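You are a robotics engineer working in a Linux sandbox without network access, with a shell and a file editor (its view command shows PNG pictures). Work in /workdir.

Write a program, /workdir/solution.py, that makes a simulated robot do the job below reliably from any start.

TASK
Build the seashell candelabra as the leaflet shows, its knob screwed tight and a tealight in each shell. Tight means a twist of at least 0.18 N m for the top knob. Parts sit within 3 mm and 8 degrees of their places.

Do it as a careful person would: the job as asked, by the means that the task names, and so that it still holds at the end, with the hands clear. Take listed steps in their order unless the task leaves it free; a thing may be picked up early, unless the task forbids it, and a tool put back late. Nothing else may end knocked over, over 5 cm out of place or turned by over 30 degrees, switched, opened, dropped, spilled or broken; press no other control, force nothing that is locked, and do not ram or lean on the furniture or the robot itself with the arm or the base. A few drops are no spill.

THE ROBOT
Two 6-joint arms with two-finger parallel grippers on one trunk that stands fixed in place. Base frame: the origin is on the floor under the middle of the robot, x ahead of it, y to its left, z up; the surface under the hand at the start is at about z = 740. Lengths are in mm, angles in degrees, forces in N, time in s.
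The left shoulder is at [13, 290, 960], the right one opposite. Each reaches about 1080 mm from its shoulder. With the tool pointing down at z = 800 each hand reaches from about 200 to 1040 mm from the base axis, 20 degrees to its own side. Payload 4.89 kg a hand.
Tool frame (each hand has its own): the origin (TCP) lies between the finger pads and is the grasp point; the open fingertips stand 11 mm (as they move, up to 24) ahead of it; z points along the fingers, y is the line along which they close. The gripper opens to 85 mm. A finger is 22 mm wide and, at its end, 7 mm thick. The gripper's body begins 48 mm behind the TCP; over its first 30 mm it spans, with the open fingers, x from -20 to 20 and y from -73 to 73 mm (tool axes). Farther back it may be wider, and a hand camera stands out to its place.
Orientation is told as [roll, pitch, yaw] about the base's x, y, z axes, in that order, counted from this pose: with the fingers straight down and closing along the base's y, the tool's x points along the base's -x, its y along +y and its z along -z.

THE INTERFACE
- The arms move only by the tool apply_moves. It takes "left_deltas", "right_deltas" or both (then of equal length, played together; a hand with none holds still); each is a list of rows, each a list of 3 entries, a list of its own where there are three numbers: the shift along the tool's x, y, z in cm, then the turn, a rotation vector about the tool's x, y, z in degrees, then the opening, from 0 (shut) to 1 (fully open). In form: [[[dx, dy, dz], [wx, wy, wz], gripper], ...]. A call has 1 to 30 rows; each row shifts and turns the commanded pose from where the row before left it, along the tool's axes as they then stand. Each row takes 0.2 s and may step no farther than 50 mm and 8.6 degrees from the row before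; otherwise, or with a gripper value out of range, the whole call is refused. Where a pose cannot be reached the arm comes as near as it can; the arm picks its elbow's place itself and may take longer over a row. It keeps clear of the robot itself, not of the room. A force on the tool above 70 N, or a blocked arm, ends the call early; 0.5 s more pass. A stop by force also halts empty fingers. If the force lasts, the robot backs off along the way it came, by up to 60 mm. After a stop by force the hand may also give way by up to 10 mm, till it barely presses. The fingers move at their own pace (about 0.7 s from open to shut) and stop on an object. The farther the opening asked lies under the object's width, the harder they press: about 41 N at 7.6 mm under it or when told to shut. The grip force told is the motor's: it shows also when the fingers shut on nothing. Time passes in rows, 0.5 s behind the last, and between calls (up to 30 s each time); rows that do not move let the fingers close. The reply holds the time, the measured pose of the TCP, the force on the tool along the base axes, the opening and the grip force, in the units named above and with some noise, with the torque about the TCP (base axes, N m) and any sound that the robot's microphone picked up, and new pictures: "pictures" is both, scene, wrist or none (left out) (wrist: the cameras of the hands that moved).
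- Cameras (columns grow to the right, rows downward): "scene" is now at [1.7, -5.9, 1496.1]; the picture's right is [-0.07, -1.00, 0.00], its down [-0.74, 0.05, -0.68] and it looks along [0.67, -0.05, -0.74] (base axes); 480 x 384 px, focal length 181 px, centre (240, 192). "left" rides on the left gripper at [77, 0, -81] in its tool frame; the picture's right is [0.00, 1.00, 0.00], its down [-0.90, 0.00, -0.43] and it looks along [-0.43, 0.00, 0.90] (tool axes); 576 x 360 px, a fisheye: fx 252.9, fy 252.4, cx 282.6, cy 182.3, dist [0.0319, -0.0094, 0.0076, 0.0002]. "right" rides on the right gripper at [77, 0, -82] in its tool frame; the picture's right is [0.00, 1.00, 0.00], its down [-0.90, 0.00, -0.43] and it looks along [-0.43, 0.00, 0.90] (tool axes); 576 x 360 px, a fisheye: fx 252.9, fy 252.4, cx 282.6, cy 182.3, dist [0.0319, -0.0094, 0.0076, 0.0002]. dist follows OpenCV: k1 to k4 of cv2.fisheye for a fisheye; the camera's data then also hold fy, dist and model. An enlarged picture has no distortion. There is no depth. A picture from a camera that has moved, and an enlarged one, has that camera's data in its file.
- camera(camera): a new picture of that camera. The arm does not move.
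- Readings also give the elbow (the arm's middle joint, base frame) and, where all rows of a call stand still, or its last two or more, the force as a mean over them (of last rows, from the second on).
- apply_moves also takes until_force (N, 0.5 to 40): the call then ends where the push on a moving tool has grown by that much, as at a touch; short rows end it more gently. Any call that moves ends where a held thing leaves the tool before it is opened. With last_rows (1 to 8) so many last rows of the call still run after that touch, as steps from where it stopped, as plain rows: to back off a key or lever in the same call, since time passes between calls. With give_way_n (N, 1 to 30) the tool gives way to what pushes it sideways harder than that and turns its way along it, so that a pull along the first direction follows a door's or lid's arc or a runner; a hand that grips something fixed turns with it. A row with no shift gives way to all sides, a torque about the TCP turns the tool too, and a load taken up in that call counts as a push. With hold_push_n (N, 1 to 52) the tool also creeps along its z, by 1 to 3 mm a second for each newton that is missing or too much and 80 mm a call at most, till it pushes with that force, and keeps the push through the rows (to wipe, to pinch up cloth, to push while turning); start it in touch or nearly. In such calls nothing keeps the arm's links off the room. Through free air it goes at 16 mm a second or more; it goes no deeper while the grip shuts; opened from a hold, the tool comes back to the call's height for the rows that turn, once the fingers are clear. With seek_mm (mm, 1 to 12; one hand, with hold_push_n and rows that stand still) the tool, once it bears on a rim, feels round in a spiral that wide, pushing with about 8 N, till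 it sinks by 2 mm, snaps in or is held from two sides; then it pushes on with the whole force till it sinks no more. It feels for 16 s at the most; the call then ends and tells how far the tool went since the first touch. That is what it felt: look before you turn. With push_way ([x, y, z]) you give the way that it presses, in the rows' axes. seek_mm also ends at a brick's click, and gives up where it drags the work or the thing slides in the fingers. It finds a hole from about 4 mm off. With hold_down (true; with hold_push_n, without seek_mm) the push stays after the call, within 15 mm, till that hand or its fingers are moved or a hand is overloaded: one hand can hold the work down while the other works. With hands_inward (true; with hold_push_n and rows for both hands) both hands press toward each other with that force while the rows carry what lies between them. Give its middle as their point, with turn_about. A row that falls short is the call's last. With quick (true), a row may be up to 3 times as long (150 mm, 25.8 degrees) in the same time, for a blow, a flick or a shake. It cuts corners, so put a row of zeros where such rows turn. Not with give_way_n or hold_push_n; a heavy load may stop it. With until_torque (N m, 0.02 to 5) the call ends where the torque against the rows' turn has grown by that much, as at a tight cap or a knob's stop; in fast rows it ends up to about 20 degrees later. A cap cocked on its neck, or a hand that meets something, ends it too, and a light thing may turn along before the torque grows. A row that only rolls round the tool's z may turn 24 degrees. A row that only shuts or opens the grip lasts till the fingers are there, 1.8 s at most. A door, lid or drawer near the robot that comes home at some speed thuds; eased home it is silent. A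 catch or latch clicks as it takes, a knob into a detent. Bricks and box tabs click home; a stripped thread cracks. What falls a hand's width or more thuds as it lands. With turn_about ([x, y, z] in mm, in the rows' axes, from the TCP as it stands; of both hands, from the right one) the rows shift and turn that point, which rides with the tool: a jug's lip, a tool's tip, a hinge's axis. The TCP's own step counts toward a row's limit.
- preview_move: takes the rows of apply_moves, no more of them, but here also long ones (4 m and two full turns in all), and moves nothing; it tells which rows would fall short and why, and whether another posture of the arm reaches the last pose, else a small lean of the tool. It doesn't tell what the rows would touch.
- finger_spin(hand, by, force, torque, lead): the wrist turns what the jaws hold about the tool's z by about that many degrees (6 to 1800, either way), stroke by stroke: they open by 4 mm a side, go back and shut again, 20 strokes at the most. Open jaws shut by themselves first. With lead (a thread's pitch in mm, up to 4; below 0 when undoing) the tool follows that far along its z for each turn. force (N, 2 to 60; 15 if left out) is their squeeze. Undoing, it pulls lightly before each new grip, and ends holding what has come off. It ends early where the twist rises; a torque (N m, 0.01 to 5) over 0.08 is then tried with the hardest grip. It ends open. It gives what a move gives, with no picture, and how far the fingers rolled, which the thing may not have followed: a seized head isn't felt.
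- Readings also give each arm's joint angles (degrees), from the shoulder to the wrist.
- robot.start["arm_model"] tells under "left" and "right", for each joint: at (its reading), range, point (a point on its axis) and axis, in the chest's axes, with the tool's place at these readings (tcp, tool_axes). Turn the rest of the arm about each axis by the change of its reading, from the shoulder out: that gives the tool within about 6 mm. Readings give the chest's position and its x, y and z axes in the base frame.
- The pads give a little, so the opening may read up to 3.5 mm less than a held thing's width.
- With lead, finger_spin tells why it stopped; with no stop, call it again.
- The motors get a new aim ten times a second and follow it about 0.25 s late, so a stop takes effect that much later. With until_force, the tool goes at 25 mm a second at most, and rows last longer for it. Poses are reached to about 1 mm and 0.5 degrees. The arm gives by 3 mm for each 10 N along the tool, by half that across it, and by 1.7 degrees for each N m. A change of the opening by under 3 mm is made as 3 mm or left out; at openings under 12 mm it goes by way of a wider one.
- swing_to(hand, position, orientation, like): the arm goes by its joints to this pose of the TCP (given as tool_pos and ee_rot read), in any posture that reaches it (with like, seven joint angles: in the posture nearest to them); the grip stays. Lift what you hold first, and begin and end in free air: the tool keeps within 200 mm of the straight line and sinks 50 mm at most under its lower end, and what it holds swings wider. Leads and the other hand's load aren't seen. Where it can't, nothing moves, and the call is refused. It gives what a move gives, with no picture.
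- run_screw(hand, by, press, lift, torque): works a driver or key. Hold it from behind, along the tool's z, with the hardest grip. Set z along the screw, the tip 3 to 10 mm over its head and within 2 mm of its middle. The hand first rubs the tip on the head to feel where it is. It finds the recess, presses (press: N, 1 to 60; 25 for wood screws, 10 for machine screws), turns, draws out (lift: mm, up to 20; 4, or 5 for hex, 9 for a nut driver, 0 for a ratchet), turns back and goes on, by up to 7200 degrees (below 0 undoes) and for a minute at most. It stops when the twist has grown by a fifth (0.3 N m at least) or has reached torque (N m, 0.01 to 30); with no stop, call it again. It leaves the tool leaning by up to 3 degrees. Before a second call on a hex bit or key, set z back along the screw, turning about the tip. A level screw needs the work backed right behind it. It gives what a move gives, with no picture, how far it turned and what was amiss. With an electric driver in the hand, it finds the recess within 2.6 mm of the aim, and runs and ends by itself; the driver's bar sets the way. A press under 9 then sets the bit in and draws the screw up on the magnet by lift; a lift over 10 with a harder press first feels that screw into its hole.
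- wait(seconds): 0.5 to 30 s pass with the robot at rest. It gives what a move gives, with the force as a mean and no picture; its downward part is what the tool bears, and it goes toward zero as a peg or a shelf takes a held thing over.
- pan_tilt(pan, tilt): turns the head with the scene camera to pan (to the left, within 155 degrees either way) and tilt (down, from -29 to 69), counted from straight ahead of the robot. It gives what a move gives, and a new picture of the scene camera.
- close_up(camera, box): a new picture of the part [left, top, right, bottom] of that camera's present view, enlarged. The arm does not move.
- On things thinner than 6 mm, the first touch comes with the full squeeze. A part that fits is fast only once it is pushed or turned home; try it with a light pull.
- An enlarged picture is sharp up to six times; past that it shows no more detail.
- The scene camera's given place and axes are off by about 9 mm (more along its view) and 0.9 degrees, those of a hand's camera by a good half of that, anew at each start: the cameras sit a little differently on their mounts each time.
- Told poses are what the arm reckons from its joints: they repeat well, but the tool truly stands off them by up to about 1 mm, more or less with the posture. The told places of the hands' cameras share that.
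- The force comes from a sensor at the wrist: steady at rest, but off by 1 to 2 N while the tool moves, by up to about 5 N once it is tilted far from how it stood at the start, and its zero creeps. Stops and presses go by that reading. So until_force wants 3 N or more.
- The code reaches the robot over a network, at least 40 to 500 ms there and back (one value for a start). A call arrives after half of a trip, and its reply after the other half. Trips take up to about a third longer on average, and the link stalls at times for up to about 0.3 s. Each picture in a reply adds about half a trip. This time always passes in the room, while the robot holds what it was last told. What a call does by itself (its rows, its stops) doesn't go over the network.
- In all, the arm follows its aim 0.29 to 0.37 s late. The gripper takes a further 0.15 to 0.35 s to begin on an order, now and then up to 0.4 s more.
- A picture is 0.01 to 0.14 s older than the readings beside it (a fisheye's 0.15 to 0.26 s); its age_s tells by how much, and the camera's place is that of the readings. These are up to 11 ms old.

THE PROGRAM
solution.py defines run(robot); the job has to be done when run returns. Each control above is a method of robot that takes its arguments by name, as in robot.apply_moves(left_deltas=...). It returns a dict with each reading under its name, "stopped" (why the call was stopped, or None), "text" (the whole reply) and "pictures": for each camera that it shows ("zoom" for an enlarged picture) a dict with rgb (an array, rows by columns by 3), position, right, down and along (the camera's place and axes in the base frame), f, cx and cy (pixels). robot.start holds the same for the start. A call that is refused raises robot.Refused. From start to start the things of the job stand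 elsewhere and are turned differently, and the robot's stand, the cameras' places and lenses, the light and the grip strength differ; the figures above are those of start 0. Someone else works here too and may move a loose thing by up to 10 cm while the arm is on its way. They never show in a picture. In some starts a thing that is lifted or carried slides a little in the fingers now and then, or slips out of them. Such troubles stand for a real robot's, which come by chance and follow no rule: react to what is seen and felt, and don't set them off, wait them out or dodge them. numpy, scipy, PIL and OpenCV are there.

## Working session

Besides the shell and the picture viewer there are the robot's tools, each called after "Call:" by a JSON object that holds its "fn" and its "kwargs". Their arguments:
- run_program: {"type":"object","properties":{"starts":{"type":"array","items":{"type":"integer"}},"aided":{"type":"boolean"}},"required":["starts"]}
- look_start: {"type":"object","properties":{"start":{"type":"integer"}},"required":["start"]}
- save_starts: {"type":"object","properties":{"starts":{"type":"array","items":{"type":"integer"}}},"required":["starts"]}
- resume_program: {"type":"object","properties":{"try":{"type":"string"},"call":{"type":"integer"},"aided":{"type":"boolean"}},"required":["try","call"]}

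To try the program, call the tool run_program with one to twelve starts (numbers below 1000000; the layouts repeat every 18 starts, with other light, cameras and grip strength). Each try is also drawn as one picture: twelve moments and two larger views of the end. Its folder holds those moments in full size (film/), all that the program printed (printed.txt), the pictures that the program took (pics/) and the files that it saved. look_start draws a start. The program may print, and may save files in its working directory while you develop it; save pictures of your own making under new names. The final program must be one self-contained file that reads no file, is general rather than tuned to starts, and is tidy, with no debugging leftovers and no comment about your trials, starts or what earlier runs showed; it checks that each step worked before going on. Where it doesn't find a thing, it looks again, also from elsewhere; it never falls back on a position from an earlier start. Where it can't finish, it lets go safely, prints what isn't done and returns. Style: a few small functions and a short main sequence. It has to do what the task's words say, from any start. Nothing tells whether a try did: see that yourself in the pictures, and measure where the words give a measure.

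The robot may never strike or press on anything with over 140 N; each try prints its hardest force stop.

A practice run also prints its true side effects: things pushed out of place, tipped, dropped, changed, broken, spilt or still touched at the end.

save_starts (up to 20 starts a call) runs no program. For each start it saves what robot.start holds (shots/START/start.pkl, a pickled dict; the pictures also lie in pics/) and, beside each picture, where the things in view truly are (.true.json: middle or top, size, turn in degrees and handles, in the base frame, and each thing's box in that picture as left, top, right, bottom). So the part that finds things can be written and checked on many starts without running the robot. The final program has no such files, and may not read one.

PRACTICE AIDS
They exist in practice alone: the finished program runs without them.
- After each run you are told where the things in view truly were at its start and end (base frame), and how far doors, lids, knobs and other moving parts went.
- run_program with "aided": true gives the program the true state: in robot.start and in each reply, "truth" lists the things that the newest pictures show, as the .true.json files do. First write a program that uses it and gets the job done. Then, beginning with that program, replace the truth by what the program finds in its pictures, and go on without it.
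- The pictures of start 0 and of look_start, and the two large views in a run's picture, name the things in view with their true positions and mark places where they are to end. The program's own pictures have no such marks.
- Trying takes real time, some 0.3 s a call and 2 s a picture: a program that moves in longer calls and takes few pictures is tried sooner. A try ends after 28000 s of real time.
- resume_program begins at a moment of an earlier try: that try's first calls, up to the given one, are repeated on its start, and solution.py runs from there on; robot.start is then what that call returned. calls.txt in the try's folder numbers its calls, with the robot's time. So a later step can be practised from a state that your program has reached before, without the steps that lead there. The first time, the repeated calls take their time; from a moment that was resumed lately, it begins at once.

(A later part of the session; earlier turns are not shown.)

View /workdir/runs/002_start1/pics/000_scene.png

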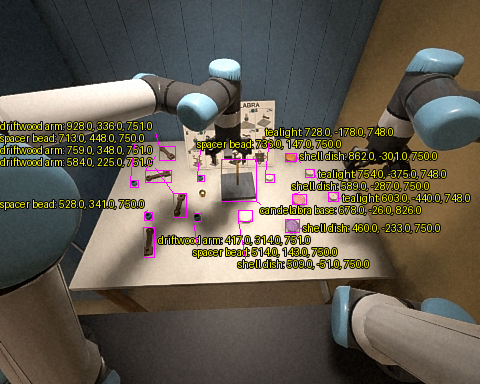

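```bash
cd /workdir && cat > solution.py <<'EOF'
import numpy as np, pickle
from scipy.spatial.transform import Rotation as Rot
def run(robot):
    print(robot.start.get('truth'))
    r = robot.apply_moves(left_deltas=[[[0,4,0],[0,0,0],1]]*6, right_deltas=[[[0,-2,0],[0,0,0],1]]*6, pictures='both')
    print(r['text'])
    r = robot.close_up(camera='scene', box=[200,105,290,177])
    print(r['text'])
    print({k:(v if k!='rgb' else v.shape) for k,v in r['pictures']['zoom'].items()})
    r = robot.close_up(camera='scene', box=[150,150,250,230])
    r = robot.close_up(camera='scene', box=[230,140,330,220])
    print(r.keys())
    print(r.get('truth'))
EOF
python3 - <<'EOF'
import json,glob
for s in range(18):
    th={}
    for f in glob.glob(f'/workdir/shots/{s}/pics/*.true.json'):
        for t in json.load(open(f))['things']:
            th[(t['name'],tuple(t['centre']))]=t
    print('start',s)
    for k in sorted(th): print('   ',k,th[k]['size'],th[k]['yaw'],th[k]['tilt'],th[k]['foot_top_z'], [x for x in th[k] if x not in ('name','centre','size','yaw','tilt','foot_top_z','box')])
EOF
```

```text
start 0
    ('candelabra base', (656.0, 6.0, 826.0)) [150.0, 150.0, 173.0] 0.0 0 [740.0, 913.0] []
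    ('driftwood arm', (730.0, 321.0, 751.0)) [114.0, 30.0, 23.0] -161.0 0 [740.0, 763.0] []
    ('driftwood arm', (827.0, 213.0, 751.0)) [114.0, 30.0, 23.0] -109.0 0 [740.0, 763.0] []
    ('driftwood arm', (857.0, -35.0, 751.0)) [114.0, 30.0, 23.0] -15.0 0 [740.0, 763.0] []
    ('driftwood arm', (893.0, 369.0, 751.0)) [114.0, 30.0, 23.0] 117.0 0 [740.0, 763.0] []
    ('shell dish', (586.0, -157.0, 750.0)) [54.0, 56.0, 20.0] 52.0 0 [740.0, 760.0] []
    ('shell dish', (777.0, -132.0, 750.0)) [54.0, 56.0, 20.0] 124.0 0 [740.0, 760.0] []
    ('shell dish', (887.0, -446.0, 750.0)) [54.0, 56.0, 20.0] 94.0 0 [740.0, 760.0] []
    ('shell dish', (1047.0, -491.0, 750.0)) [54.0, 56.0, 20.0] -57.0 0 [740.0, 760.0] []
    ('spacer bead', (556.0, 167.0, 750.0)) [29.0, 29.0, 20.0] -53.0 0 [740.0, 760.0] []
    ('spacer bead', (660.0, 215.0, 750.0)) [29.0, 29.0, 20.0] -68.0 0 [740.0, 760.0] []
    ('spacer bead', (764.0, 431.0, 750.0)) [29.0, 29.0, 20.0] 131.0 0 [740.0, 760.0] []
    ('spacer bead', (838.0, 37.0, 750.0)) [29.0, 29.0, 20.0] 72.0 0 [740.0, 760.0] []
    ('tealight', (706.0, -254.0, 748.0)) [38.0, 38.0, 16.0] 144.0 0 [740.0, 756.0] []
    ('tealight', (770.0, -474.0, 748.0)) [38.0, 38.0, 16.0] -143.0 0 [740.0, 756.0] []
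    ('tealight', (772.0, -345.0, 748.0)) [38.0, 38.0, 16.0] 12.0 0 [740.0, 756.0] []
start 1
    ('candelabra base', (678.0, -26.0, 826.0)) [150.0, 150.0, 173.0] -177.0 0 [740.0, 913.0] []
    ('driftwood arm', (417.0, 314.0, 751.0)) [114.0, 30.0, 23.0] 8.0 0 [740.0, 763.0] []
    ('driftwood arm', (584.0, 225.0, 751.0)) [114.0, 30.0, 23.0] 174.0 0 [740.0, 763.0] []
    ('driftwood arm', (759.0, 348.0, 751.0)) [114.0, 30.0, 23.0] 110.0 0 [740.0, 763.0] []
    ('driftwood arm', (928.0, 336.0, 751.0)) [114.0, 30.0, 23.0] 41.0 0 [740.0, 763.0] []
    ('shell dish', (460.0, -233.0, 750.0)) [54.0, 56.0, 20.0] -78.0 0 [740.0, 760.0] []
    ('shell dish', (509.0, -51.0, 750.0)) [54.0, 56.0, 20.0] 163.0 0 [740.0, 760.0] []
    ('shell dish', (589.0, -287.0, 750.0)) [54.0, 56.0, 20.0] -48.0 0 [740.0, 760.0] []
    ('shell dish', (862.0, -301.0, 750.0)) [54.0, 56.0, 20.0] -24.0 0 [740.0, 760.0] []
    ('spacer bead', (514.0, 143.0, 750.0)) [29.0, 29.0, 20.0] 158.0 0 [740.0, 760.0] []
    ('spacer bead', (528.0, 341.0, 750.0)) [29.0, 29.0, 20.0] -11.0 0 [740.0, 760.0] []
    ('spacer bead', (713.0, 448.0, 750.0)) [29.0, 29.0, 20.0] 21.0 0 [740.0, 760.0] []
    ('spacer bead', (736.0, 147.0, 750.0)) [29.0, 29.0, 20.0] -111.0 0 [740.0, 760.0] []
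    ('tealight', (603.0, -440.0, 748.0)) [38.0, 38.0, 16.0] -90.0 0 [740.0, 756.0] []
    ('tealight', (728.0, -178.0, 748.0)) [38.0, 38.0, 16.0] -99.0 0 [740.0, 756.0] []
    ('tealight', (754.0, -375.0, 748.0)) [38.0, 38.0, 16.0] 78.0 0 [740.0, 756.0] []
start 2
    ('candelabra base', (553.0, -87.0, 826.0)) [150.0, 150.0, 173.0] -96.0 0 [740.0, 913.0] []
    ('driftwood arm', (465.0, 92.0, 751.0)) [114.0, 30.0, 23.0] 53.0 0 [740.0, 763.0] []
    ('driftwood arm', (600.0, 85.0, 751.0)) [114.0, 30.0, 23.0] -84.0 0 [740.0, 763.0] []
    ('driftwood arm', (710.0, 145.0, 751.0)) [114.0, 30.0, 23.0] 90.0 0 [740.0, 763.0] []
    ('driftwood arm', (936.0, 228.0, 751.0)) [114.0, 30.0, 23.0] -51.0 0 [740.0, 763.0] []
    ('shell dish', (637.0, -400.0, 750.0)) [54.0, 56.0, 20.0] 136.0 0 [740.0, 760.0] []
    ('shell dish', (730.0, -76.0, 750.0)) [54.0, 56.0, 20.0] -141.0 0 [740.0, 760.0] []
    ('shell dish', (747.0, -189.0, 750.0)) [54.0, 56.0, 20.0] 180.0 0 [740.0, 760.0] []
    ('shell dish', (766.0, -399.0, 750.0)) [54.0, 56.0, 20.0] -148.0 0 [740.0, 760.0] []
    ('spacer bead', (425.0, 227.0, 750.0)) [29.0, 29.0, 20.0] 13.0 0 [740.0, 760.0] []
    ('spacer bead', (590.0, 208.0, 750.0)) [29.0, 29.0, 20.0] 94.0 0 [740.0, 760.0] []
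    ('spacer bead', (635.0, 365.0, 750.0)) [29.0, 29.0, 20.0] -27.0 0 [740.0, 760.0] []
    ('spacer bead', (836.0, 115.0, 750.0)) [29.0, 29.0, 20.0] -128.0 0 [740.0, 760.0] []
    ('tealight', (469.0, -483.0, 748.0)) [38.0, 38.0, 16.0] 151.0 0 [740.0, 756.0] []
    ('tealight', (671.0, -186.0, 748.0)) [38.0, 38.0, 16.0] -96.0 0 [740.0, 756.0] []
    ('tealight', (881.0, -480.0, 748.0)) [38.0, 38.0, 16.0] 44.0 0 [740.0, 756.0] []
start 3
    ('candelabra base', (860.0, 11.0, 826.0)) [150.0, 150.0, 173.0] -17.0 0 [740.0, 913.0] []
    ('driftwood arm', (672.0, 247.0, 751.0)) [114.0, 30.0, 23.0] 118.0 0 [740.0, 763.0] []
    ('driftwood arm', (779.0, 274.0, 751.0)) [114.0, 30.0, 23.0] 120.0 0 [740.0, 763.0] []
    ('driftwood arm', (904.0, 300.0, 751.0)) [114.0, 30.0, 23.0] 76.0 0 [740.0, 763.0] []
    ('driftwood arm', (925.0, 450.0, 751.0)) [114.0, 30.0, 23.0] 89.0 0 [740.0, 763.0] []
    ('shell dish', (701.0, 37.0, 750.0)) [54.0, 56.0, 20.0] 86.0 0 [740.0, 760.0] []
    ('shell dish', (860.0, -415.0, 750.0)) [54.0, 56.0, 20.0] 38.0 0 [740.0, 760.0] []
    ('shell dish', (874.0, -320.0, 750.0)) [54.0, 56.0, 20.0] 16.0 0 [740.0, 760.0] []
    ('shell dish', (962.0, -391.0, 750.0)) [54.0, 56.0, 20.0] 10.0 0 [740.0, 760.0] []
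    ('spacer bead', (653.0, 360.0, 750.0)) [29.0, 29.0, 20.0] 51.0 0 [740.0, 760.0] []
    ('spacer bead', (752.0, 170.0, 750.0)) [29.0, 29.0, 20.0] -77.0 0 [740.0, 760.0] []
    ('spacer bead', (758.0, 393.0, 750.0)) [29.0, 29.0, 20.0] -49.0 0 [740.0, 760.0] []
    ('spacer bead', (1070.0, 232.0, 750.0)) [29.0, 29.0, 20.0] 28.0 0 [740.0, 760.0] []
    ('tealight', (600.0, -115.0, 748.0)) [38.0, 38.0, 16.0] 122.0 0 [740.0, 756.0] []
    ('tealight', (671.0, -174.0, 748.0)) [38.0, 38.0, 16.0] 17.0 0 [740.0, 756.0] []
    ('tealight', (888.0, -181.0, 748.0)) [38.0, 38.0, 16.0] 41.0 0 [740.0, 756.0] []
start 4
    ('candelabra base', (616.0, -110.0, 826.0)) [150.0, 150.0, 173.0] -90.0 0 [740.0, 913.0] []
    ('driftwood arm', (398.0, -99.0, 751.0)) [114.0, 30.0, 23.0] -128.0 0 [740.0, 763.0] []
    ('driftwood arm', (582.0, 61.0, 751.0)) [114.0, 30.0, 23.0] 71.0 0 [740.0, 763.0] []
    ('driftwood arm', (778.0, 327.0, 751.0)) [114.0, 30.0, 23.0] 17.0 0 [740.0, 763.0] []
    ('driftwood arm', (837.0, 186.0, 751.0)) [114.0, 30.0, 23.0] 148.0 0 [740.0, 763.0] []
    ('shell dish', (524.0, -399.0, 750.0)) [54.0, 56.0, 20.0] -154.0 0 [740.0, 760.0] []
    ('shell dish', (601.0, -507.0, 750.0)) [54.0, 56.0, 20.0] 42.0 0 [740.0, 760.0] []
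    ('shell dish', (645.0, -383.0, 750.0)) [54.0, 56.0, 20.0] 18.0 0 [740.0, 760.0] []
    ('shell dish', (708.0, -236.0, 750.0)) [54.0, 56.0, 20.0] -106.0 0 [740.0, 760.0] []
    ('spacer bead', (405.0, 199.0, 750.0)) [29.0, 29.0, 20.0] 142.0 0 [740.0, 760.0] []
    ('spacer bead', (451.0, 138.0, 750.0)) [29.0, 29.0, 20.0] -15.0 0 [740.0, 760.0] []
    ('spacer bead', (496.0, 333.0, 750.0)) [29.0, 29.0, 20.0] 52.0 0 [740.0, 760.0] []
    ('spacer bead', (712.0, 7.0, 750.0)) [29.0, 29.0, 20.0] -172.0 0 [740.0, 760.0] []
    ('tealight', (559.0, -299.0, 748.0)) [38.0, 38.0, 16.0] 97.0 0 [740.0, 756.0] []
    ('tealight', (724.0, -335.0, 748.0)) [38.0, 38.0, 16.0] 88.0 0 [740.0, 756.0] []
    ('tealight', (765.0, -450.0, 748.0)) [38.0, 38.0, 16.0] -126.0 0 [740.0, 756.0] []
start 5
    ('candelabra base', (835.0, 29.0, 826.0)) [150.0, 150.0, 173.0] -6.0 0 [740.0, 913.0] []
    ('driftwood arm', (655.0, 192.0, 751.0)) [114.0, 30.0, 23.0] 158.0 0 [740.0, 763.0] []
    ('driftwood arm', (811.0, 262.0, 751.0)) [114.0, 30.0, 23.0] -157.0 0 [740.0, 763.0] []
    ('driftwood arm', (869.0, 405.0, 751.0)) [114.0, 30.0, 23.0] 160.0 0 [740.0, 763.0] []
    ('driftwood arm', (1008.0, 225.0, 751.0)) [114.0, 30.0, 23.0] -134.0 0 [740.0, 763.0] []
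    ('shell dish', (653.0, -144.0, 750.0)) [54.0, 56.0, 20.0] -85.0 0 [740.0, 760.0] []
    ('shell dish', (705.0, -258.0, 750.0)) [54.0, 56.0, 20.0] -58.0 0 [740.0, 760.0] []
    ('shell dish', (883.0, -286.0, 750.0)) [54.0, 56.0, 20.0] 2.0 0 [740.0, 760.0] []
    ('shell dish', (921.0, -167.0, 750.0)) [54.0, 56.0, 20.0] -73.0 0 [740.0, 760.0] []
    ('spacer bead', (636.0, -45.0, 750.0)) [29.0, 29.0, 20.0] 149.0 0 [740.0, 760.0] []
    ('spacer bead', (748.0, 366.0, 750.0)) [29.0, 29.0, 20.0] 51.0 0 [740.0, 760.0] []
    ('spacer bead', (867.0, 167.0, 750.0)) [29.0, 29.0, 20.0] -118.0 0 [740.0, 760.0] []
    ('spacer bead', (1018.0, 385.0, 750.0)) [29.0, 29.0, 20.0] -5.0 0 [740.0, 760.0] []
    ('tealight', (690.0, -396.0, 748.0)) [38.0, 38.0, 16.0] -54.0 0 [740.0, 756.0] []
    ('tealight', (692.0, -487.0, 748.0)) [38.0, 38.0, 16.0] 49.0 0 [740.0, 756.0] []
    ('tealight', (771.0, -408.0, 748.0)) [38.0, 38.0, 16.0] 63.0 0 [740.0, 756.0] []
start 6
    ('candelabra base', (635.0, -25.0, 826.0)) [150.0, 150.0, 173.0] -96.0 0 [740.0, 913.0] []
    ('driftwood arm', (600.0, 200.0, 751.0)) [114.0, 30.0, 23.0] 167.0 0 [740.0, 763.0] []
    ('driftwood arm', (652.0, 314.0, 751.0)) [114.0, 30.0, 23.0] 58.0 0 [740.0, 763.0] []
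    ('driftwood arm', (805.0, 69.0, 751.0)) [114.0, 30.0, 23.0] 77.0 0 [740.0, 763.0] []
    ('driftwood arm', (1042.0, 362.0, 751.0)) [114.0, 30.0, 23.0] -1.0 0 [740.0, 763.0] []
    ('shell dish', (550.0, -221.0, 750.0)) [54.0, 56.0, 20.0] 88.0 0 [740.0, 760.0] []
    ('shell dish', (642.0, -421.0, 750.0)) [54.0, 56.0, 20.0] 8.0 0 [740.0, 760.0] []
    ('shell dish', (803.0, -321.0, 750.0)) [54.0, 56.0, 20.0] 146.0 0 [740.0, 760.0] []
    ('shell dish', (837.0, -220.0, 750.0)) [54.0, 56.0, 20.0] -12.0 0 [740.0, 760.0] []
    ('spacer bead', (572.0, 265.0, 750.0)) [29.0, 29.0, 20.0] 121.0 0 [740.0, 760.0] []
    ('spacer bead', (736.0, 295.0, 750.0)) [29.0, 29.0, 20.0] 122.0 0 [740.0, 760.0] []
    ('spacer bead', (802.0, 295.0, 750.0)) [29.0, 29.0, 20.0] 74.0 0 [740.0, 760.0] []
    ('spacer bead', (834.0, 212.0, 750.0)) [29.0, 29.0, 20.0] 7.0 0 [740.0, 760.0] []
    ('tealight', (694.0, -518.0, 748.0)) [38.0, 38.0, 16.0] 90.0 0 [740.0, 756.0] []
    ('tealight', (705.0, -184.0, 748.0)) [38.0, 38.0, 16.0] -22.0 0 [740.0, 756.0] []
    ('tealight', (789.0, -479.0, 748.0)) [38.0, 38.0, 16.0] 169.0 0 [740.0, 756.0] []
start 7
    ('candelabra base', (394.0, -36.0, 826.0)) [150.0, 150.0, 173.0] 91.0 0 [740.0, 913.0] []
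    ('driftwood arm', (560.0, 331.0, 751.0)) [114.0, 30.0, 23.0] 140.0 0 [740.0, 763.0] []
    ('driftwood arm', (669.0, -104.0, 751.0)) [114.0, 30.0, 23.0] -47.0 0 [740.0, 763.0] []
    ('driftwood arm', (705.0, 203.0, 751.0)) [114.0, 30.0, 23.0] 63.0 0 [740.0, 763.0] []
    ('driftwood arm', (724.0, 326.0, 751.0)) [114.0, 30.0, 23.0] -11.0 0 [740.0, 763.0] []
    ('shell dish', (408.0, -179.0, 750.0)) [54.0, 56.0, 20.0] -100.0 0 [740.0, 760.0] []
    ('shell dish', (435.0, -313.0, 750.0)) [54.0, 56.0, 20.0] 154.0 0 [740.0, 760.0] []
    ('shell dish', (729.0, -410.0, 750.0)) [54.0, 56.0, 20.0] 175.0 0 [740.0, 760.0] []
    ('shell dish', (915.0, -334.0, 750.0)) [54.0, 56.0, 20.0] -179.0 0 [740.0, 760.0] []
    ('spacer bead', (523.0, 119.0, 750.0)) [29.0, 29.0, 20.0] -109.0 0 [740.0, 760.0] []
    ('spacer bead', (601.0, 203.0, 750.0)) [29.0, 29.0, 20.0] -52.0 0 [740.0, 760.0] []
    ('spacer bead', (627.0, 88.0, 750.0)) [29.0, 29.0, 20.0] 46.0 0 [740.0, 760.0] []
    ('spacer bead', (731.0, 401.0, 750.0)) [29.0, 29.0, 20.0] -39.0 0 [740.0, 760.0] []
    ('tealight', (549.0, -474.0, 748.0)) [38.0, 38.0, 16.0] -152.0 0 [740.0, 756.0] []
    ('tealight', (559.0, -240.0, 748.0)) [38.0, 38.0, 16.0] -170.0 0 [740.0, 756.0] []
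    ('tealight', (869.0, -455.0, 748.0)) [38.0, 38.0, 16.0] 82.0 0 [740.0, 756.0] []
start 8
    ('candelabra base', (605.0, -13.0, 826.0)) [150.0, 150.0, 173.0] -87.0 0 [740.0, 913.0] []
    ('driftwood arm', (469.0, 94.0, 751.0)) [114.0, 30.0, 23.0] 79.0 0 [740.0, 763.0] []
    ('driftwood arm', (625.0, 250.0, 751.0)) [114.0, 30.0, 23.0] -152.0 0 [740.0, 763.0] []
    ('driftwood arm', (786.0, 243.0, 751.0)) [114.0, 30.0, 23.0] -6.0 0 [740.0, 763.0] []
    ('driftwood arm', (882.0, 342.0, 751.0)) [114.0, 30.0, 23.0] -169.0 0 [740.0, 763.0] []
    ('shell dish', (465.0, -46.0, 750.0)) [54.0, 56.0, 20.0] 110.0 0 [740.0, 760.0] []
    ('shell dish', (488.0, -272.0, 750.0)) [54.0, 56.0, 20.0] -87.0 0 [740.0, 760.0] []
    ('shell dish', (551.0, -183.0, 750.0)) [54.0, 56.0, 20.0] 56.0 0 [740.0, 760.0] []
    ('shell dish', (679.0, -203.0, 750.0)) [54.0, 56.0, 20.0] -82.0 0 [740.0, 760.0] []
    ('spacer bead', (487.0, 246.0, 750.0)) [29.0, 29.0, 20.0] 40.0 0 [740.0, 760.0] []
    ('spacer bead', (548.0, 111.0, 750.0)) [29.0, 29.0, 20.0] 70.0 0 [740.0, 760.0] []
    ('spacer bead', (572.0, 422.0, 750.0)) [29.0, 29.0, 20.0] -19.0 0 [740.0, 760.0] []
    ('spacer bead', (779.0, 302.0, 750.0)) [29.0, 29.0, 20.0] -55.0 0 [740.0, 760.0] []
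    ('tealight', (697.0, -358.0, 748.0)) [38.0, 38.0, 16.0] -51.0 0 [740.0, 756.0] []
    ('tealight', (827.0, -275.0, 748.0)) [38.0, 38.0, 16.0] 135.0 0 [740.0, 756.0] []
    ('tealight', (930.0, -428.0, 748.0)) [38.0, 38.0, 16.0] -148.0 0 [740.0, 756.0] []
start 9
    ('candelabra base', (654.0, -16.0, 826.0)) [150.0, 150.0, 173.0] 176.0 0 [740.0, 913.0] []
    ('driftwood arm', (416.0, 190.0, 751.0)) [114.0, 30.0, 23.0] 79.0 0 [740.0, 763.0] []
    ('driftwood arm', (552.0, 201.0, 751.0)) [114.0, 30.0, 23.0] 91.0 0 [740.0, 763.0] []
    ('driftwood arm', (744.0, 118.0, 751.0)) [114.0, 30.0, 23.0] -22.0 0 [740.0, 763.0] []
    ('driftwood arm', (843.0, 285.0, 751.0)) [114.0, 30.0, 23.0] 112.0 0 [740.0, 763.0] []
    ('shell dish', (449.0, -320.0, 750.0)) [54.0, 56.0, 20.0] -151.0 0 [740.0, 760.0] []
    ('shell dish', (469.0, 74.0, 750.0)) [54.0, 56.0, 20.0] 173.0 0 [740.0, 760.0] []
    ('shell dish', (470.0, -18.0, 750.0)) [54.0, 56.0, 20.0] -130.0 0 [740.0, 760.0] []
    ('shell dish', (723.0, -186.0, 750.0)) [54.0, 56.0, 20.0] -16.0 0 [740.0, 760.0] []
    ('spacer bead', (538.0, 108.0, 750.0)) [29.0, 29.0, 20.0] 163.0 0 [740.0, 760.0] []
    ('spacer bead', (598.0, 296.0, 750.0)) [29.0, 29.0, 20.0] -68.0 0 [740.0, 760.0] []
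    ('spacer bead', (664.0, 379.0, 750.0)) [29.0, 29.0, 20.0] 32.0 0 [740.0, 760.0] []
    ('spacer bead', (714.0, 206.0, 750.0)) [29.0, 29.0, 20.0] -131.0 0 [740.0, 760.0] []
    ('tealight', (495.0, -148.0, 748.0)) [38.0, 38.0, 16.0] -9.0 0 [740.0, 756.0] []
    ('tealight', (611.0, -338.0, 748.0)) [38.0, 38.0, 16.0] -106.0 0 [740.0, 756.0] []
    ('tealight', (616.0, -424.0, 748.0)) [38.0, 38.0, 16.0] 132.0 0 [740.0, 756.0] []
start 10
    ('candelabra base', (726.0, -73.0, 826.0)) [150.0, 150.0, 173.0] 78.0 0 [740.0, 913.0] []
    ('driftwood arm', (642.0, 214.0, 751.0)) [114.0, 30.0, 23.0] -19.0 0 [740.0, 763.0] []
    ('driftwood arm', (646.0, 362.0, 751.0)) [114.0, 30.0, 23.0] -104.0 0 [740.0, 763.0] []
    ('driftwood arm', (817.0, 340.0, 751.0)) [114.0, 30.0, 23.0] -60.0 0 [740.0, 763.0] []
    ('driftwood arm', (818.0, 138.0, 751.0)) [114.0, 30.0, 23.0] 51.0 0 [740.0, 763.0] []
    ('shell dish', (635.0, -236.0, 750.0)) [54.0, 56.0, 20.0] 40.0 0 [740.0, 760.0] []
    ('shell dish', (740.0, -234.0, 750.0)) [54.0, 56.0, 20.0] 9.0 0 [740.0, 760.0] []
    ('shell dish', (776.0, -347.0, 750.0)) [54.0, 56.0, 20.0] 149.0 0 [740.0, 760.0] []
    ('shell dish', (967.0, -351.0, 750.0)) [54.0, 56.0, 20.0] 141.0 0 [740.0, 760.0] []
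    ('spacer bead', (848.0, 13.0, 750.0)) [29.0, 29.0, 20.0] 97.0 0 [740.0, 760.0] []
    ('spacer bead', (900.0, 270.0, 750.0)) [29.0, 29.0, 20.0] 81.0 0 [740.0, 760.0] []
    ('spacer bead', (922.0, 357.0, 750.0)) [29.0, 29.0, 20.0] 137.0 0 [740.0, 760.0] []
    ('tealight', (604.0, -438.0, 748.0)) [38.0, 38.0, 16.0] -57.0 0 [740.0, 756.0] []
    ('tealight', (687.0, -440.0, 748.0)) [38.0, 38.0, 16.0] 174.0 0 [740.0, 756.0] []
    ('tealight', (812.0, -430.0, 748.0)) [38.0, 38.0, 16.0] 174.0 0 [740.0, 756.0] []
    ('tealight', (866.0, -519.0, 748.0)) [38.0, 38.0, 16.0] -3.0 0 [740.0, 756.0] []
start 11
    ('candelabra base', (790.0, 55.0, 826.0)) [150.0, 150.0, 173.0] -23.0 0 [740.0, 913.0] []
    ('driftwood arm', (627.0, 136.0, 751.0)) [114.0, 30.0, 23.0] -123.0 0 [740.0, 763.0] []
    ('driftwood arm', (709.0, 284.0, 751.0)) [114.0, 30.0, 23.0] -159.0 0 [740.0, 763.0] []
    ('driftwood arm', (869.0, 256.0, 751.0)) [114.0, 30.0, 23.0] -82.0 0 [740.0, 763.0] []
    ('driftwood arm', (997.0, 294.0, 751.0)) [114.0, 30.0, 23.0] -97.0 0 [740.0, 763.0] []
    ('shell dish', (487.0, -263.0, 750.0)) [54.0, 56.0, 20.0] 63.0 0 [740.0, 760.0] []
    ('shell dish', (502.0, -79.0, 750.0)) [54.0, 56.0, 20.0] -163.0 0 [740.0, 760.0] []
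    ('shell dish', (680.0, -98.0, 750.0)) [54.0, 56.0, 20.0] 78.0 0 [740.0, 760.0] []
    ('shell dish', (864.0, -115.0, 750.0)) [54.0, 56.0, 20.0] -67.0 0 [740.0, 760.0] []
    ('spacer bead', (558.0, 295.0, 750.0)) [29.0, 29.0, 20.0] -11.0 0 [740.0, 760.0] []
    ('spacer bead', (631.0, 354.0, 750.0)) [29.0, 29.0, 20.0] -174.0 0 [740.0, 760.0] []
    ('spacer bead', (751.0, 209.0, 750.0)) [29.0, 29.0, 20.0] -151.0 0 [740.0, 760.0] []
    ('spacer bead', (793.0, 367.0, 750.0)) [29.0, 29.0, 20.0] 30.0 0 [740.0, 760.0] []
    ('tealight', (701.0, -220.0, 748.0)) [38.0, 38.0, 16.0] -32.0 0 [740.0, 756.0] []
    ('tealight', (703.0, -386.0, 748.0)) [38.0, 38.0, 16.0] 123.0 0 [740.0, 756.0] []
    ('tealight', (788.0, -227.0, 748.0)) [38.0, 38.0, 16.0] 139.0 0 [740.0, 756.0] []
start 12
    ('candelabra base', (742.0, -121.0, 826.0)) [150.0, 150.0, 173.0] 164.0 0 [740.0, 913.0] []
    ('driftwood arm', (514.0, 145.0, 751.0)) [114.0, 30.0, 23.0] -23.0 0 [740.0, 763.0] []
    ('driftwood arm', (557.0, 298.0, 751.0)) [114.0, 30.0, 23.0] -134.0 0 [740.0, 763.0] []
    ('driftwood arm', (755.0, 307.0, 751.0)) [114.0, 30.0, 23.0] -168.0 0 [740.0, 763.0] []
    ('driftwood arm', (938.0, 360.0, 751.0)) [114.0, 30.0, 23.0] -49.0 0 [740.0, 763.0] []
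    ('shell dish', (467.0, -56.0, 750.0)) [54.0, 56.0, 20.0] -55.0 0 [740.0, 760.0] []
    ('shell dish', (588.0, 51.0, 750.0)) [54.0, 56.0, 20.0] 113.0 0 [740.0, 760.0] []
    ('shell dish', (621.0, -321.0, 750.0)) [54.0, 56.0, 20.0] 82.0 0 [740.0, 760.0] []
    ('shell dish', (981.0, -280.0, 750.0)) [54.0, 56.0, 20.0] -80.0 0 [740.0, 760.0] []
    ('spacer bead', (701.0, 488.0, 750.0)) [29.0, 29.0, 20.0] -11.0 0 [740.0, 760.0] []
    ('spacer bead', (709.0, 235.0, 750.0)) [29.0, 29.0, 20.0] 155.0 0 [740.0, 760.0] []
    ('spacer bead', (771.0, 212.0, 750.0)) [29.0, 29.0, 20.0] 179.0 0 [740.0, 760.0] []
    ('spacer bead', (900.0, 258.0, 750.0)) [29.0, 29.0, 20.0] 163.0 0 [740.0, 760.0] []
    ('tealight', (611.0, -499.0, 748.0)) [38.0, 38.0, 16.0] -65.0 0 [740.0, 756.0] []
    ('tealight', (659.0, -436.0, 748.0)) [38.0, 38.0, 16.0] -94.0 0 [740.0, 756.0] []
    ('tealight', (797.0, -342.0, 748.0)) [38.0, 38.0, 16.0] -145.0 0 [740.0, 756.0] []
start 13
    ('candelabra base', (807.0, -14.0, 826.0)) [150.0, 150.0, 173.0] 75.0 0 [740.0, 913.0] []
    ('driftwood arm', (605.0, 317.0, 751.0)) [114.0, 30.0, 23.0] -161.0 0 [740.0, 763.0] []
    ('driftwood arm', (642.0, 139.0, 751.0)) [114.0, 30.0, 23.0] -79.0 0 [740.0, 763.0] []
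    ('driftwood arm', (827.0, 353.0, 751.0)) [114.0, 30.0, 23.0] -89.0 0 [740.0, 763.0] []
    ('driftwood arm', (881.0, 226.0, 751.0)) [114.0, 30.0, 23.0] -96.0 0 [740.0, 763.0] []
    ('shell dish', (713.0, -225.0, 750.0)) [54.0, 56.0, 20.0] -132.0 0 [740.0, 760.0] []
    ('shell dish', (813.0, -205.0, 750.0)) [54.0, 56.0, 20.0] -92.0 0 [740.0, 760.0] []
    ('shell dish', (821.0, -344.0, 750.0)) [54.0, 56.0, 20.0] 1.0 0 [740.0, 760.0] []
    ('shell dish', (1041.0, -398.0, 750.0)) [54.0, 56.0, 20.0] 51.0 0 [740.0, 760.0] []
    ('spacer bead', (718.0, 424.0, 750.0)) [29.0, 29.0, 20.0] -4.0 0 [740.0, 760.0] []
    ('spacer bead', (745.0, 195.0, 750.0)) [29.0, 29.0, 20.0] -129.0 0 [740.0, 760.0] []
    ('spacer bead', (821.0, 500.0, 750.0)) [29.0, 29.0, 20.0] -115.0 0 [740.0, 760.0] []
    ('spacer bead', (879.0, 340.0, 750.0)) [29.0, 29.0, 20.0] 75.0 0 [740.0, 760.0] []
    ('tealight', (628.0, -40.0, 748.0)) [38.0, 38.0, 16.0] -112.0 0 [740.0, 756.0] []
    ('tealight', (876.0, -498.0, 748.0)) [38.0, 38.0, 16.0] -20.0 0 [740.0, 756.0] []
    ('tealight', (1011.0, -291.0, 748.0)) [38.0, 38.0, 16.0] 10.0 0 [740.0, 756.0] []
start 14
    ('candelabra base', (783.0, -1.0, 826.0)) [150.0, 150.0, 173.0] -91.0 0 [740.0, 913.0] []
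    ('driftwood arm', (564.0, 134.0, 751.0)) [114.0, 30.0, 23.0] 159.0 0 [740.0, 763.0] []
    ('driftwood arm', (709.0, 393.0, 751.0)) [114.0, 30.0, 23.0] 42.0 0 [740.0, 763.0] []
    ('driftwood arm', (931.0, 383.0, 751.0)) [114.0, 30.0, 23.0] -3.0 0 [740.0, 763.0] []
    ('driftwood arm', (933.0, 489.0, 751.0)) [114.0, 30.0, 23.0] 15.0 0 [740.0, 763.0] []
    ('shell dish', (538.0, -20.0, 750.0)) [54.0, 56.0, 20.0] -134.0 0 [740.0, 760.0] []
    ('shell dish', (735.0, -337.0, 750.0)) [54.0, 56.0, 20.0] -98.0 0 [740.0, 760.0] []
    ('shell dish', (799.0, -153.0, 750.0)) [54.0, 56.0, 20.0] 20.0 0 [740.0, 760.0] []
    ('shell dish', (963.0, -314.0, 750.0)) [54.0, 56.0, 20.0] 116.0 0 [740.0, 760.0] []
    ('spacer bead', (547.0, 258.0, 750.0)) [29.0, 29.0, 20.0] 147.0 0 [740.0, 760.0] []
    ('spacer bead', (695.0, 298.0, 750.0)) [29.0, 29.0, 20.0] 50.0 0 [740.0, 760.0] []
    ('spacer bead', (737.0, 235.0, 750.0)) [29.0, 29.0, 20.0] 50.0 0 [740.0, 760.0] []
    ('spacer bead', (857.0, 290.0, 750.0)) [29.0, 29.0, 20.0] 21.0 0 [740.0, 760.0] []
    ('tealight', (545.0, -223.0, 748.0)) [38.0, 38.0, 16.0] -106.0 0 [740.0, 756.0] []
    ('tealight', (666.0, -103.0, 748.0)) [38.0, 38.0, 16.0] 135.0 0 [740.0, 756.0] []
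    ('tealight', (871.0, -366.0, 748.0)) [38.0, 38.0, 16.0] -66.0 0 [740.0, 756.0] []
start 15
    ('candelabra base', (582.0, -100.0, 826.0)) [150.0, 150.0, 173.0] 81.0 0 [740.0, 913.0] []
    ('driftwood arm', (704.0, 379.0, 751.0)) [114.0, 30.0, 23.0] -113.0 0 [740.0, 763.0] []
    ('driftwood arm', (709.0, 43.0, 751.0)) [114.0, 30.0, 23.0] -13.0 0 [740.0, 763.0] []
    ('driftwood arm', (740.0, 243.0, 751.0)) [114.0, 30.0, 23.0] 14.0 0 [740.0, 763.0] []
    ('driftwood arm', (934.0, 272.0, 751.0)) [114.0, 30.0, 23.0] 52.0 0 [740.0, 763.0] []
    ('shell dish', (504.0, -454.0, 750.0)) [54.0, 56.0, 20.0] -26.0 0 [740.0, 760.0] []
    ('shell dish', (633.0, -270.0, 750.0)) [54.0, 56.0, 20.0] -163.0 0 [740.0, 760.0] []
    ('shell dish', (788.0, -40.0, 750.0)) [54.0, 56.0, 20.0] 88.0 0 [740.0, 760.0] []
    ('shell dish', (803.0, -164.0, 750.0)) [54.0, 56.0, 20.0] -11.0 0 [740.0, 760.0] []
    ('spacer bead', (438.0, 93.0, 750.0)) [29.0, 29.0, 20.0] -104.0 0 [740.0, 760.0] []
    ('spacer bead', (833.0, 365.0, 750.0)) [29.0, 29.0, 20.0] 1.0 0 [740.0, 760.0] []
    ('spacer bead', (836.0, 297.0, 750.0)) [29.0, 29.0, 20.0] 20.0 0 [740.0, 760.0] []
    ('spacer bead', (877.0, 493.0, 750.0)) [29.0, 29.0, 20.0] -13.0 0 [740.0, 760.0] []
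    ('tealight', (681.0, -384.0, 748.0)) [38.0, 38.0, 16.0] -141.0 0 [740.0, 756.0] []
    ('tealight', (725.0, -308.0, 748.0)) [38.0, 38.0, 16.0] -23.0 0 [740.0, 756.0] []
    ('tealight', (774.0, -463.0, 748.0)) [38.0, 38.0, 16.0] 152.0 0 [740.0, 756.0] []
start 16
    ('candelabra base', (462.0, -15.0, 826.0)) [150.0, 150.0, 173.0] 108.0 0 [740.0, 913.0] []
    ('driftwood arm', (471.0, 143.0, 751.0)) [114.0, 30.0, 23.0] -145.0 0 [740.0, 763.0] []
    ('driftwood arm', (490.0, 435.0, 751.0)) [114.0, 30.0, 23.0] 34.0 0 [740.0, 763.0] []
    ('driftwood arm', (656.0, 150.0, 751.0)) [114.0, 30.0, 23.0] 8.0 0 [740.0, 763.0] []
    ('driftwood arm', (720.0, 303.0, 751.0)) [114.0, 30.0, 23.0] -131.0 0 [740.0, 763.0] []
    ('shell dish', (372.0, -191.0, 750.0)) [54.0, 56.0, 20.0] -123.0 0 [740.0, 760.0] []
    ('shell dish', (469.0, -201.0, 750.0)) [54.0, 56.0, 20.0] -10.0 0 [740.0, 760.0] []
    ('shell dish', (630.0, -285.0, 750.0)) [54.0, 56.0, 20.0] -120.0 0 [740.0, 760.0] []
    ('shell dish', (725.0, -378.0, 750.0)) [54.0, 56.0, 20.0] -151.0 0 [740.0, 760.0] []
    ('spacer bead', (593.0, 207.0, 750.0)) [29.0, 29.0, 20.0] -172.0 0 [740.0, 760.0] []
    ('spacer bead', (626.0, 95.0, 750.0)) [29.0, 29.0, 20.0] -1.0 0 [740.0, 760.0] []
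    ('spacer bead', (659.0, 395.0, 750.0)) [29.0, 29.0, 20.0] -21.0 0 [740.0, 760.0] []
    ('tealight', (349.0, -395.0, 748.0)) [38.0, 38.0, 16.0] -170.0 0 [740.0, 756.0] []
    ('tealight', (535.0, -404.0, 748.0)) [38.0, 38.0, 16.0] -33.0 0 [740.0, 756.0] []
    ('tealight', (677.0, -153.0, 748.0)) [38.0, 38.0, 16.0] 159.0 0 [740.0, 756.0] []
    ('tealight', (725.0, -461.0, 748.0)) [38.0, 38.0, 16.0] 86.0 0 [740.0, 756.0] []
start 17
    ('candelabra base', (744.0, -27.0, 826.0)) [150.0, 150.0, 173.0] -83.0 0 [740.0, 913.0] []
    ('driftwood arm', (444.0, 103.0, 751.0)) [114.0, 30.0, 23.0] -133.0 0 [740.0, 763.0] []
    ('driftwood arm', (582.0, 264.0, 751.0)) [114.0, 30.0, 23.0] -6.0 0 [740.0, 763.0] []
    ('driftwood arm', (584.0, 42.0, 751.0)) [114.0, 30.0, 23.0] 167.0 0 [740.0, 763.0] []
    ('driftwood arm', (690.0, 167.0, 751.0)) [114.0, 30.0, 23.0] -21.0 0 [740.0, 763.0] []
    ('shell dish', (553.0, -235.0, 750.0)) [54.0, 56.0, 20.0] 170.0 0 [740.0, 760.0] []
    ('shell dish', (593.0, -34.0, 750.0)) [54.0, 56.0, 20.0] -84.0 0 [740.0, 760.0] []
    ('shell dish', (761.0, -359.0, 750.0)) [54.0, 56.0, 20.0] 131.0 0 [740.0, 760.0] []
    ('shell dish', (899.0, -323.0, 750.0)) [54.0, 56.0, 20.0] 61.0 0 [740.0, 760.0] []
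    ('spacer bead', (644.0, 465.0, 750.0)) [29.0, 29.0, 20.0] 109.0 0 [740.0, 760.0] []
    ('spacer bead', (734.0, 275.0, 750.0)) [29.0, 29.0, 20.0] 126.0 0 [740.0, 760.0] []
    ('spacer bead', (838.0, 410.0, 750.0)) [29.0, 29.0, 20.0] 113.0 0 [740.0, 760.0] []
    ('spacer bead', (911.0, 301.0, 750.0)) [29.0, 29.0, 20.0] -159.0 0 [740.0, 760.0] []
    ('tealight', (463.0, -260.0, 748.0)) [38.0, 38.0, 16.0] 125.0 0 [740.0, 756.0] []
    ('tealight', (625.0, -245.0, 748.0)) [38.0, 38.0, 16.0] -23.0 0 [740.0, 756.0] []
    ('tealight', (674.0, -380.0, 748.0)) [38.0, 38.0, 16.0] 44.0 0 [740.0, 756.0] []
```

Call:
{"fn": "run_program", "kwargs": {"starts": [0], "aided": true}}

```text
start 0: the program ran to its end; ended at 3 s after 4 calls; force stops 0; side effects: none; picture: runs/003_start0/film.png
truly, at the start (base frame, mm): candelabra base middle [656.0, 6.0, 826.0], turned 0.0 degrees; spacer bead middle [556.0, 167.0, 750.0], turned -53.0 degrees; driftwood arm middle [857.0, -35.0, 751.0], turned -15.0 degrees; shell dish middle [1047.0, -491.0, 750.0], turned -57.0 degrees; tealight middle [706.0, -254.0, 748.0], turned 144.0 degrees; spacer bead middle [764.0, 431.0, 750.0], turned 131.0 degrees; driftwood arm middle [827.0, 213.0, 751.0], turned -109.0 degrees; shell dish middle [586.0, -157.0, 750.0], turned 52.0 degrees; tealight middle [770.0, -474.0, 748.0], turned -143.0 degrees; spacer bead middle [660.0, 215.0, 750.0], turned -68.0 degrees; driftwood arm middle [730.0, 321.0, 751.0], turned -161.0 degrees; shell dish middle [887.0, -446.0, 750.0], turned 94.0 degrees; spacer bead middle [838.0, 37.0, 750.0], turned 72.0 degrees; driftwood arm middle [893.0, 369.0, 751.0], turned 117.0 degrees; shell dish middle [777.0, -132.0, 750.0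], turned 124.0 degrees; tealight middle [772.0, -345.0, 748.0], turned 12.0 degrees
truly, at the end (base frame, mm): candelabra base middle [656.0, 6.0, 826.0], turned 0.0 degrees; spacer bead middle [556.0, 167.0, 750.0], turned -53.0 degrees; driftwood arm middle [857.0, -35.0, 751.0], turned -15.0 degrees; shell dish middle [1047.0, -491.0, 750.0], turned -57.0 degrees; tealight middle [706.0, -254.0, 748.0], turned 144.0 degrees; spacer bead middle [764.0, 431.0, 750.0], turned 131.0 degrees; driftwood arm middle [827.0, 213.0, 751.0], turned -109.0 degrees; shell dish middle [586.0, -157.0, 750.0], turned 52.0 degrees; tealight middle [770.0, -474.0, 748.0], turned -143.0 degrees; spacer bead middle [660.0, 215.0, 750.0], turned -68.0 degrees; driftwood arm middle [730.0, 321.0, 751.0], turned -161.0 degrees; shell dish middle [887.0, -446.0, 750.0], turned 94.0 degrees; tealight middle [854.0, -123.0, 748.0], turned -102.0 degrees; spacer bead middle [838.0, 37.0, 750.0], turned 72.0 degrees; driftwood arm middle [893.0, 369.0, 751.0], turned 117.0 degrees; shell dish middle [777.0, -132.0, 750.0], turned 124.0 degrees
-0.6756]), 'along': array([ 0.674 , -0.0454, -0.7373]), 'f': 967.3, 'cx': 213.3, 'cy': 464.0, 'age_s': 0.117, 'rgb': (384, 480, 3)}
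dict_keys(['stopped', 'text', '4.80 times; it has an f, cx and cy of its own', 'truth', 'pictures'])
[{'name': 'candelabra base', 'centre': [656.0, 6.0, 826.0], 'size': [150.0, 150.0, 173.0], 'yaw': 0.0, 'tilt': 0, 'foot_top_z': [740.0, 913.0]}, {'name': 'spacer bead', 'centre': [556.0, 167.0, 750.0], 'size': [29.0, 29.0, 20.0], 'yaw': -53.0, 'tilt': 0, 'foot_top_z': [740.0, 760.0]}, {'name': 'driftwood arm', 'centre': [857.0, -35.0, 751.0], 'size': [114.0, 30.0, 23.0], 'yaw': -15.0, 'tilt': 0, 'foot_top_z': [740.0, 763.0]}, {'name': 'shell dish', 'centre': [1047.0, -491.0, 750.0], 'size': [54.0, 56.0, 20.0], 'yaw': -57.0, 'tilt': 0, 'foot_top_z': [740.0, 760.0]}, {'name': 'tealight', 'centre': [706.0, -254.0, 748.0], 'size': [38.0, 38.0, 16.0], 'yaw': 144.0, 'tilt': 0, 'foot_top_z': [740.0, 756.0]}, {'name': 'spacer bead', 'centre': [764.0, 431.0, 750.0], 'size': [29.0, 29.0, 20.0], 'yaw': 131.0, 'tilt': 0, 'foot_top_z': [740.0, 760.0]}, {'name': 'driftwood arm', 'centre': [827.0, 213.0, 751.0], 'size': [114.0, 30.0, 23.0], 'yaw': -109.0, 'tilt': 0, 'foot_top_z': [740.0, 763.0]}, {'name': 'shell dish', 'centre': [586.0, -157.0, 750.0], 'size': [54.0, 56.0, 20.0], 'yaw': 52.0, 'tilt': 0, 'foot_top_z': [740.0, 760.0]}, {'name': 'tealight', 'centre': [770.0, -474.0, 748.0], 'size': [38.0, 38.0, 16.0], 'yaw': -143.0, 'tilt': 0, 'foot_top_z': [740.0, 756.0]}, {'name': 'spacer bead', 'centre': [660.0, 215.0, 750.0], 'size': [29.0, 29.0, 20.0], 'yaw': -68.0, 'tilt': 0, 'foot_top_z': [740.0, 760.0]}, {'name': 'driftwood arm', 'centre': [730.0, 321.0, 751.0], 'size': [114.0, 30.0, 23.0], 'yaw': -161.0, 'tilt': 0, 'foot_top_z': [740.0, 763.0]}, {'name': 'shell dish', 'centre': [887.0, -446.0, 750.0], 'size': [54.0, 56.0, 20.0], 'yaw': 94.0, 'tilt': 0, 'foot_top_z': [740.0, 760.0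]}, {'name': 'tealight', 'centre': [854.0, -123.0, 748.0], 'size': [38.0, 38.0, 16.0], 'yaw': -102.0, 'tilt': 0, 'foot_top_z': [740.0, 756.0]}, {'name': 'spacer bead', 'centre': [838.0, 37.0, 750.0], 'size': [29.0, 29.0, 20.0], 'yaw': 72.0, 'tilt': 0, 'foot_top_z': [740.0, 760.0]}, {'name': 'driftwood arm', 'centre': [893.0, 369.0, 751.0], 'size': [114.0, 30.0, 23.0], 'yaw': 117.0, 'tilt': 0, 'foot_top_z': [740.0, 763.0]}, {'name': 'shell dish', 'centre': [777.0, -132.0, 750.0], 'size': [54.0, 56.0, 20.0], 'yaw': 124.0, 'tilt': 0, 'foot_top_z': [740.0, 760.0]}]
```

```bash
cd /workdir && ls -R runs/003_start0; cat runs/003_start0/printed.txt | cut -c1-400; cat runs/003_start0/calls.txt
```

```text
runs/003_start0:
calls.txt
film
film.png
pics
printed.txt
solution.py

runs/003_start0/film:
00_0s.png
01_0s.png
02_0s.png
03_2s.png
04_2s.png
05_2s.png
06_2s.png
07_2s.png
08_2s.png
09_3s.png
10_3s.png
11_3s.png

runs/003_start0/pics:
000_left.json
000_left.png
000_right.json
000_right.png
000_scene.json
000_scene.png
001_left.json
001_left.png
001_right.json
001_right.png
001_scene.json
001_scene.png
002_zoom.json
002_zoom.png
003_zoom.json
003_zoom.png
004_zoom.json
004_zoom.png
[{'name': 'candelabra base', 'centre': [656.0, 6.0, 826.0], 'size': [150.0, 150.0, 173.0], 'yaw': 0.0, 'tilt': 0, 'foot_top_z': [740.0, 913.0]}, {'name': 'spacer bead', 'centre': [556.0, 167.0, 750.0], 'size': [29.0, 29.0, 20.0], 'yaw': -53.0, 'tilt': 0, 'foot_top_z': [740.0, 760.0]}, {'name': 'driftwood arm', 'centre': [857.0, -35.0, 751.0], 'size': [114.0, 30.0, 23.0], 'yaw': -15.0, 'tilt': 0, '
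time_s: 2.0
left_tool_pos: [552.0, 338.4, 1065.4]
left_ee_rot: [-0.2, 0.0, -0.1]
left_force: [0.1, -0.4, -0.5]
left_moment: [0.05, 0.0, -0.02]
left_opening: 85.3
left_finger_force: 0.1
left_joint angles: [-6.3, -0.6, 0.0, 102.0, 101.4, 89.8, -6.3]
left_elbow: [57.1, 412.9, 1385.0]
right_tool_pos: [487.5, -469.3, 1050.0]
right_ee_rot: [0.2, 0.0, 0.0]
right_force: [-0.8, 0.2, 0.4]
right_moment: [-0.03, -0.13, 0.0]
right_opening: 85.3
right_finger_force: 0.0
right_joint angles: [-24.8, -9.9, 0.0, 112.7, 102.7, 89.9, -24.8]
right_elbow: [-4.0, -383.0, 1379.1]
left joints allow a turn about the tool's z of: [160.0, -180.0]
right joints allow a turn about the tool's z of: [200.0, -150.0]
chest position: [-0.1, 0.0, 960.1]
chest axes: [[1.0, 0.0001, -0.0001], [-0.0001, 1.0, -0.0001], [0.0001, 0.0001, 1.0]]
head pan, tilt: [-3.9, 47.5]
5.33 times; it has an f, cx and cy of its own
{'position': array([   1.7,   -5.9, 1496.1]), 'right': array([-0.0672, -0.9977,  0.    ]), 'down': array([-0.7356,  0.0495, -0.6756]), 'along': array([ 0.674 , -0.0454, -0.7373]), 'f': 967.3, 'cx': 213.3, 'cy': 464.0, 'age_s': 0.117, 'rgb': (384, 480, 3)}
dict_keys(['stopped', 'text', '4.80 times; it has an f, cx and cy of its own', 'truth', 'pictures'])
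[{'name': 'candelabra base', 'centre': [656.0, 6.0, 826.0], 'size': [150.0, 150.0, 173.0], 'yaw': 0.0, 'tilt': 0, 'foot_top_z': [740.0, 913.0]}, {'name': 'spacer bead', 'centre': [556.0, 167.0, 750.0], 'size': [29.0, 29.0, 20.0], 'yaw': -53.0, 'tilt': 0, 'foot_top_z': [740.0, 760.0]}, {'name': 'driftwood arm', 'centre': [857.0, -35.0, 751.0], 'size': [114.0, 30.0, 23.0], 'yaw': -15.0, 'tilt': 0, '
1 2.0 s apply_moves
2 2.4 s close_up
3 2.7 s close_up
4 3.0 s close_up
```

View /workdir/runs/003_start0/film.png

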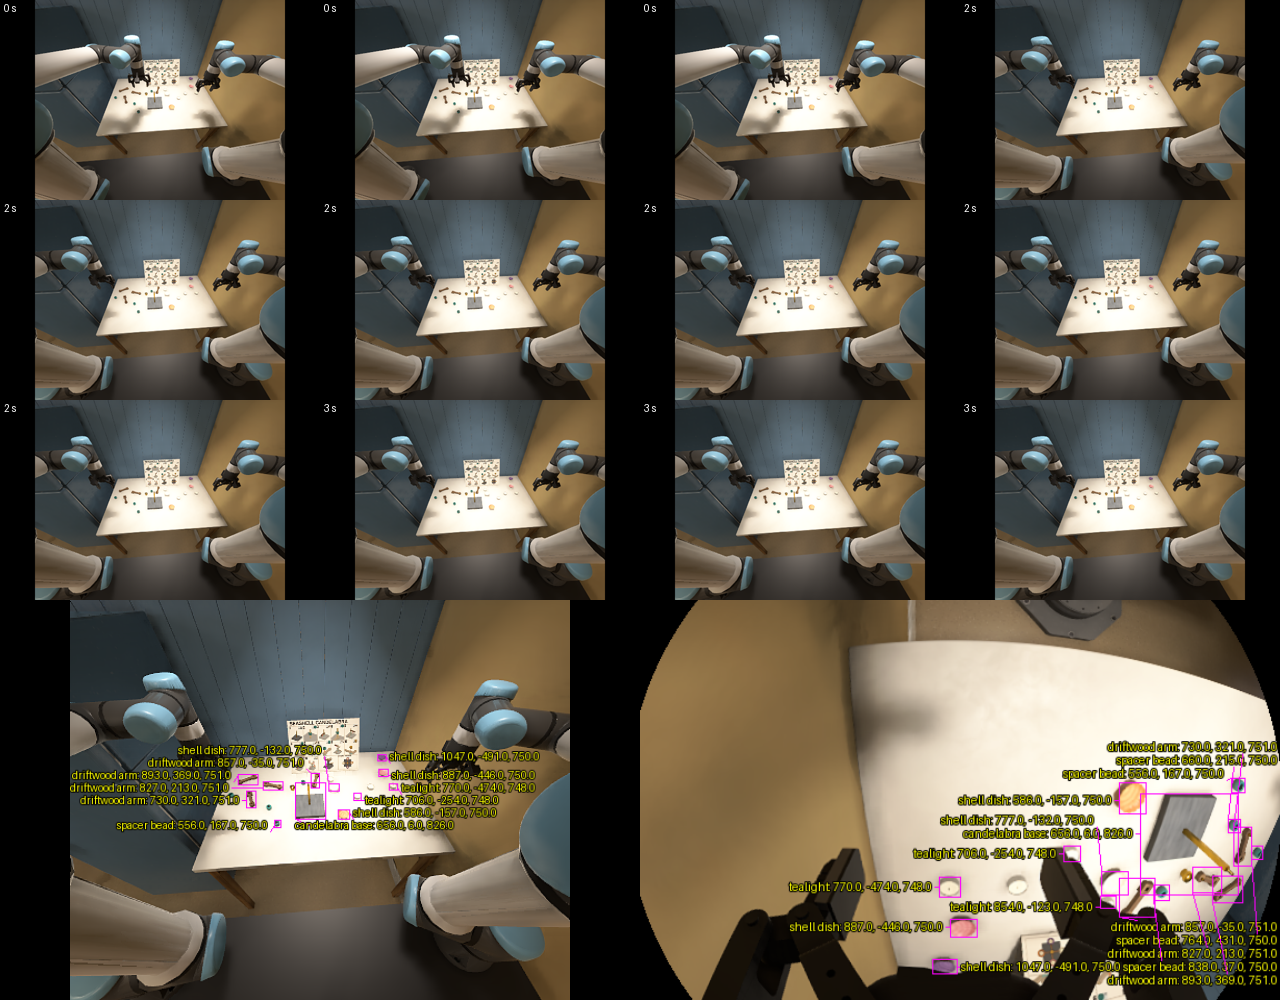

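```bash
cd /workdir && mkdir -p tmp && python3 -c "
import cv2
a=cv2.imread('runs/003_start0/pics/002_zoom.png'); cv2.imwrite('tmp/a.png',cv2.resize(a,None,fx=2.5,fy=2.5,interpolation=cv2.INTER_CUBIC))
import numpy as np
a=np.hstack([cv2.imread('runs/003_start0/pics/003_zoom.png'),cv2.imread('runs/003_start0/pics/004_zoom.png')]); cv2.imwrite('tmp/b.png',cv2.resize(a,None,fx=1.5,fy=1.5,interpolation=cv2.INTER_CUBIC))
"
```

```text
(no output)
```

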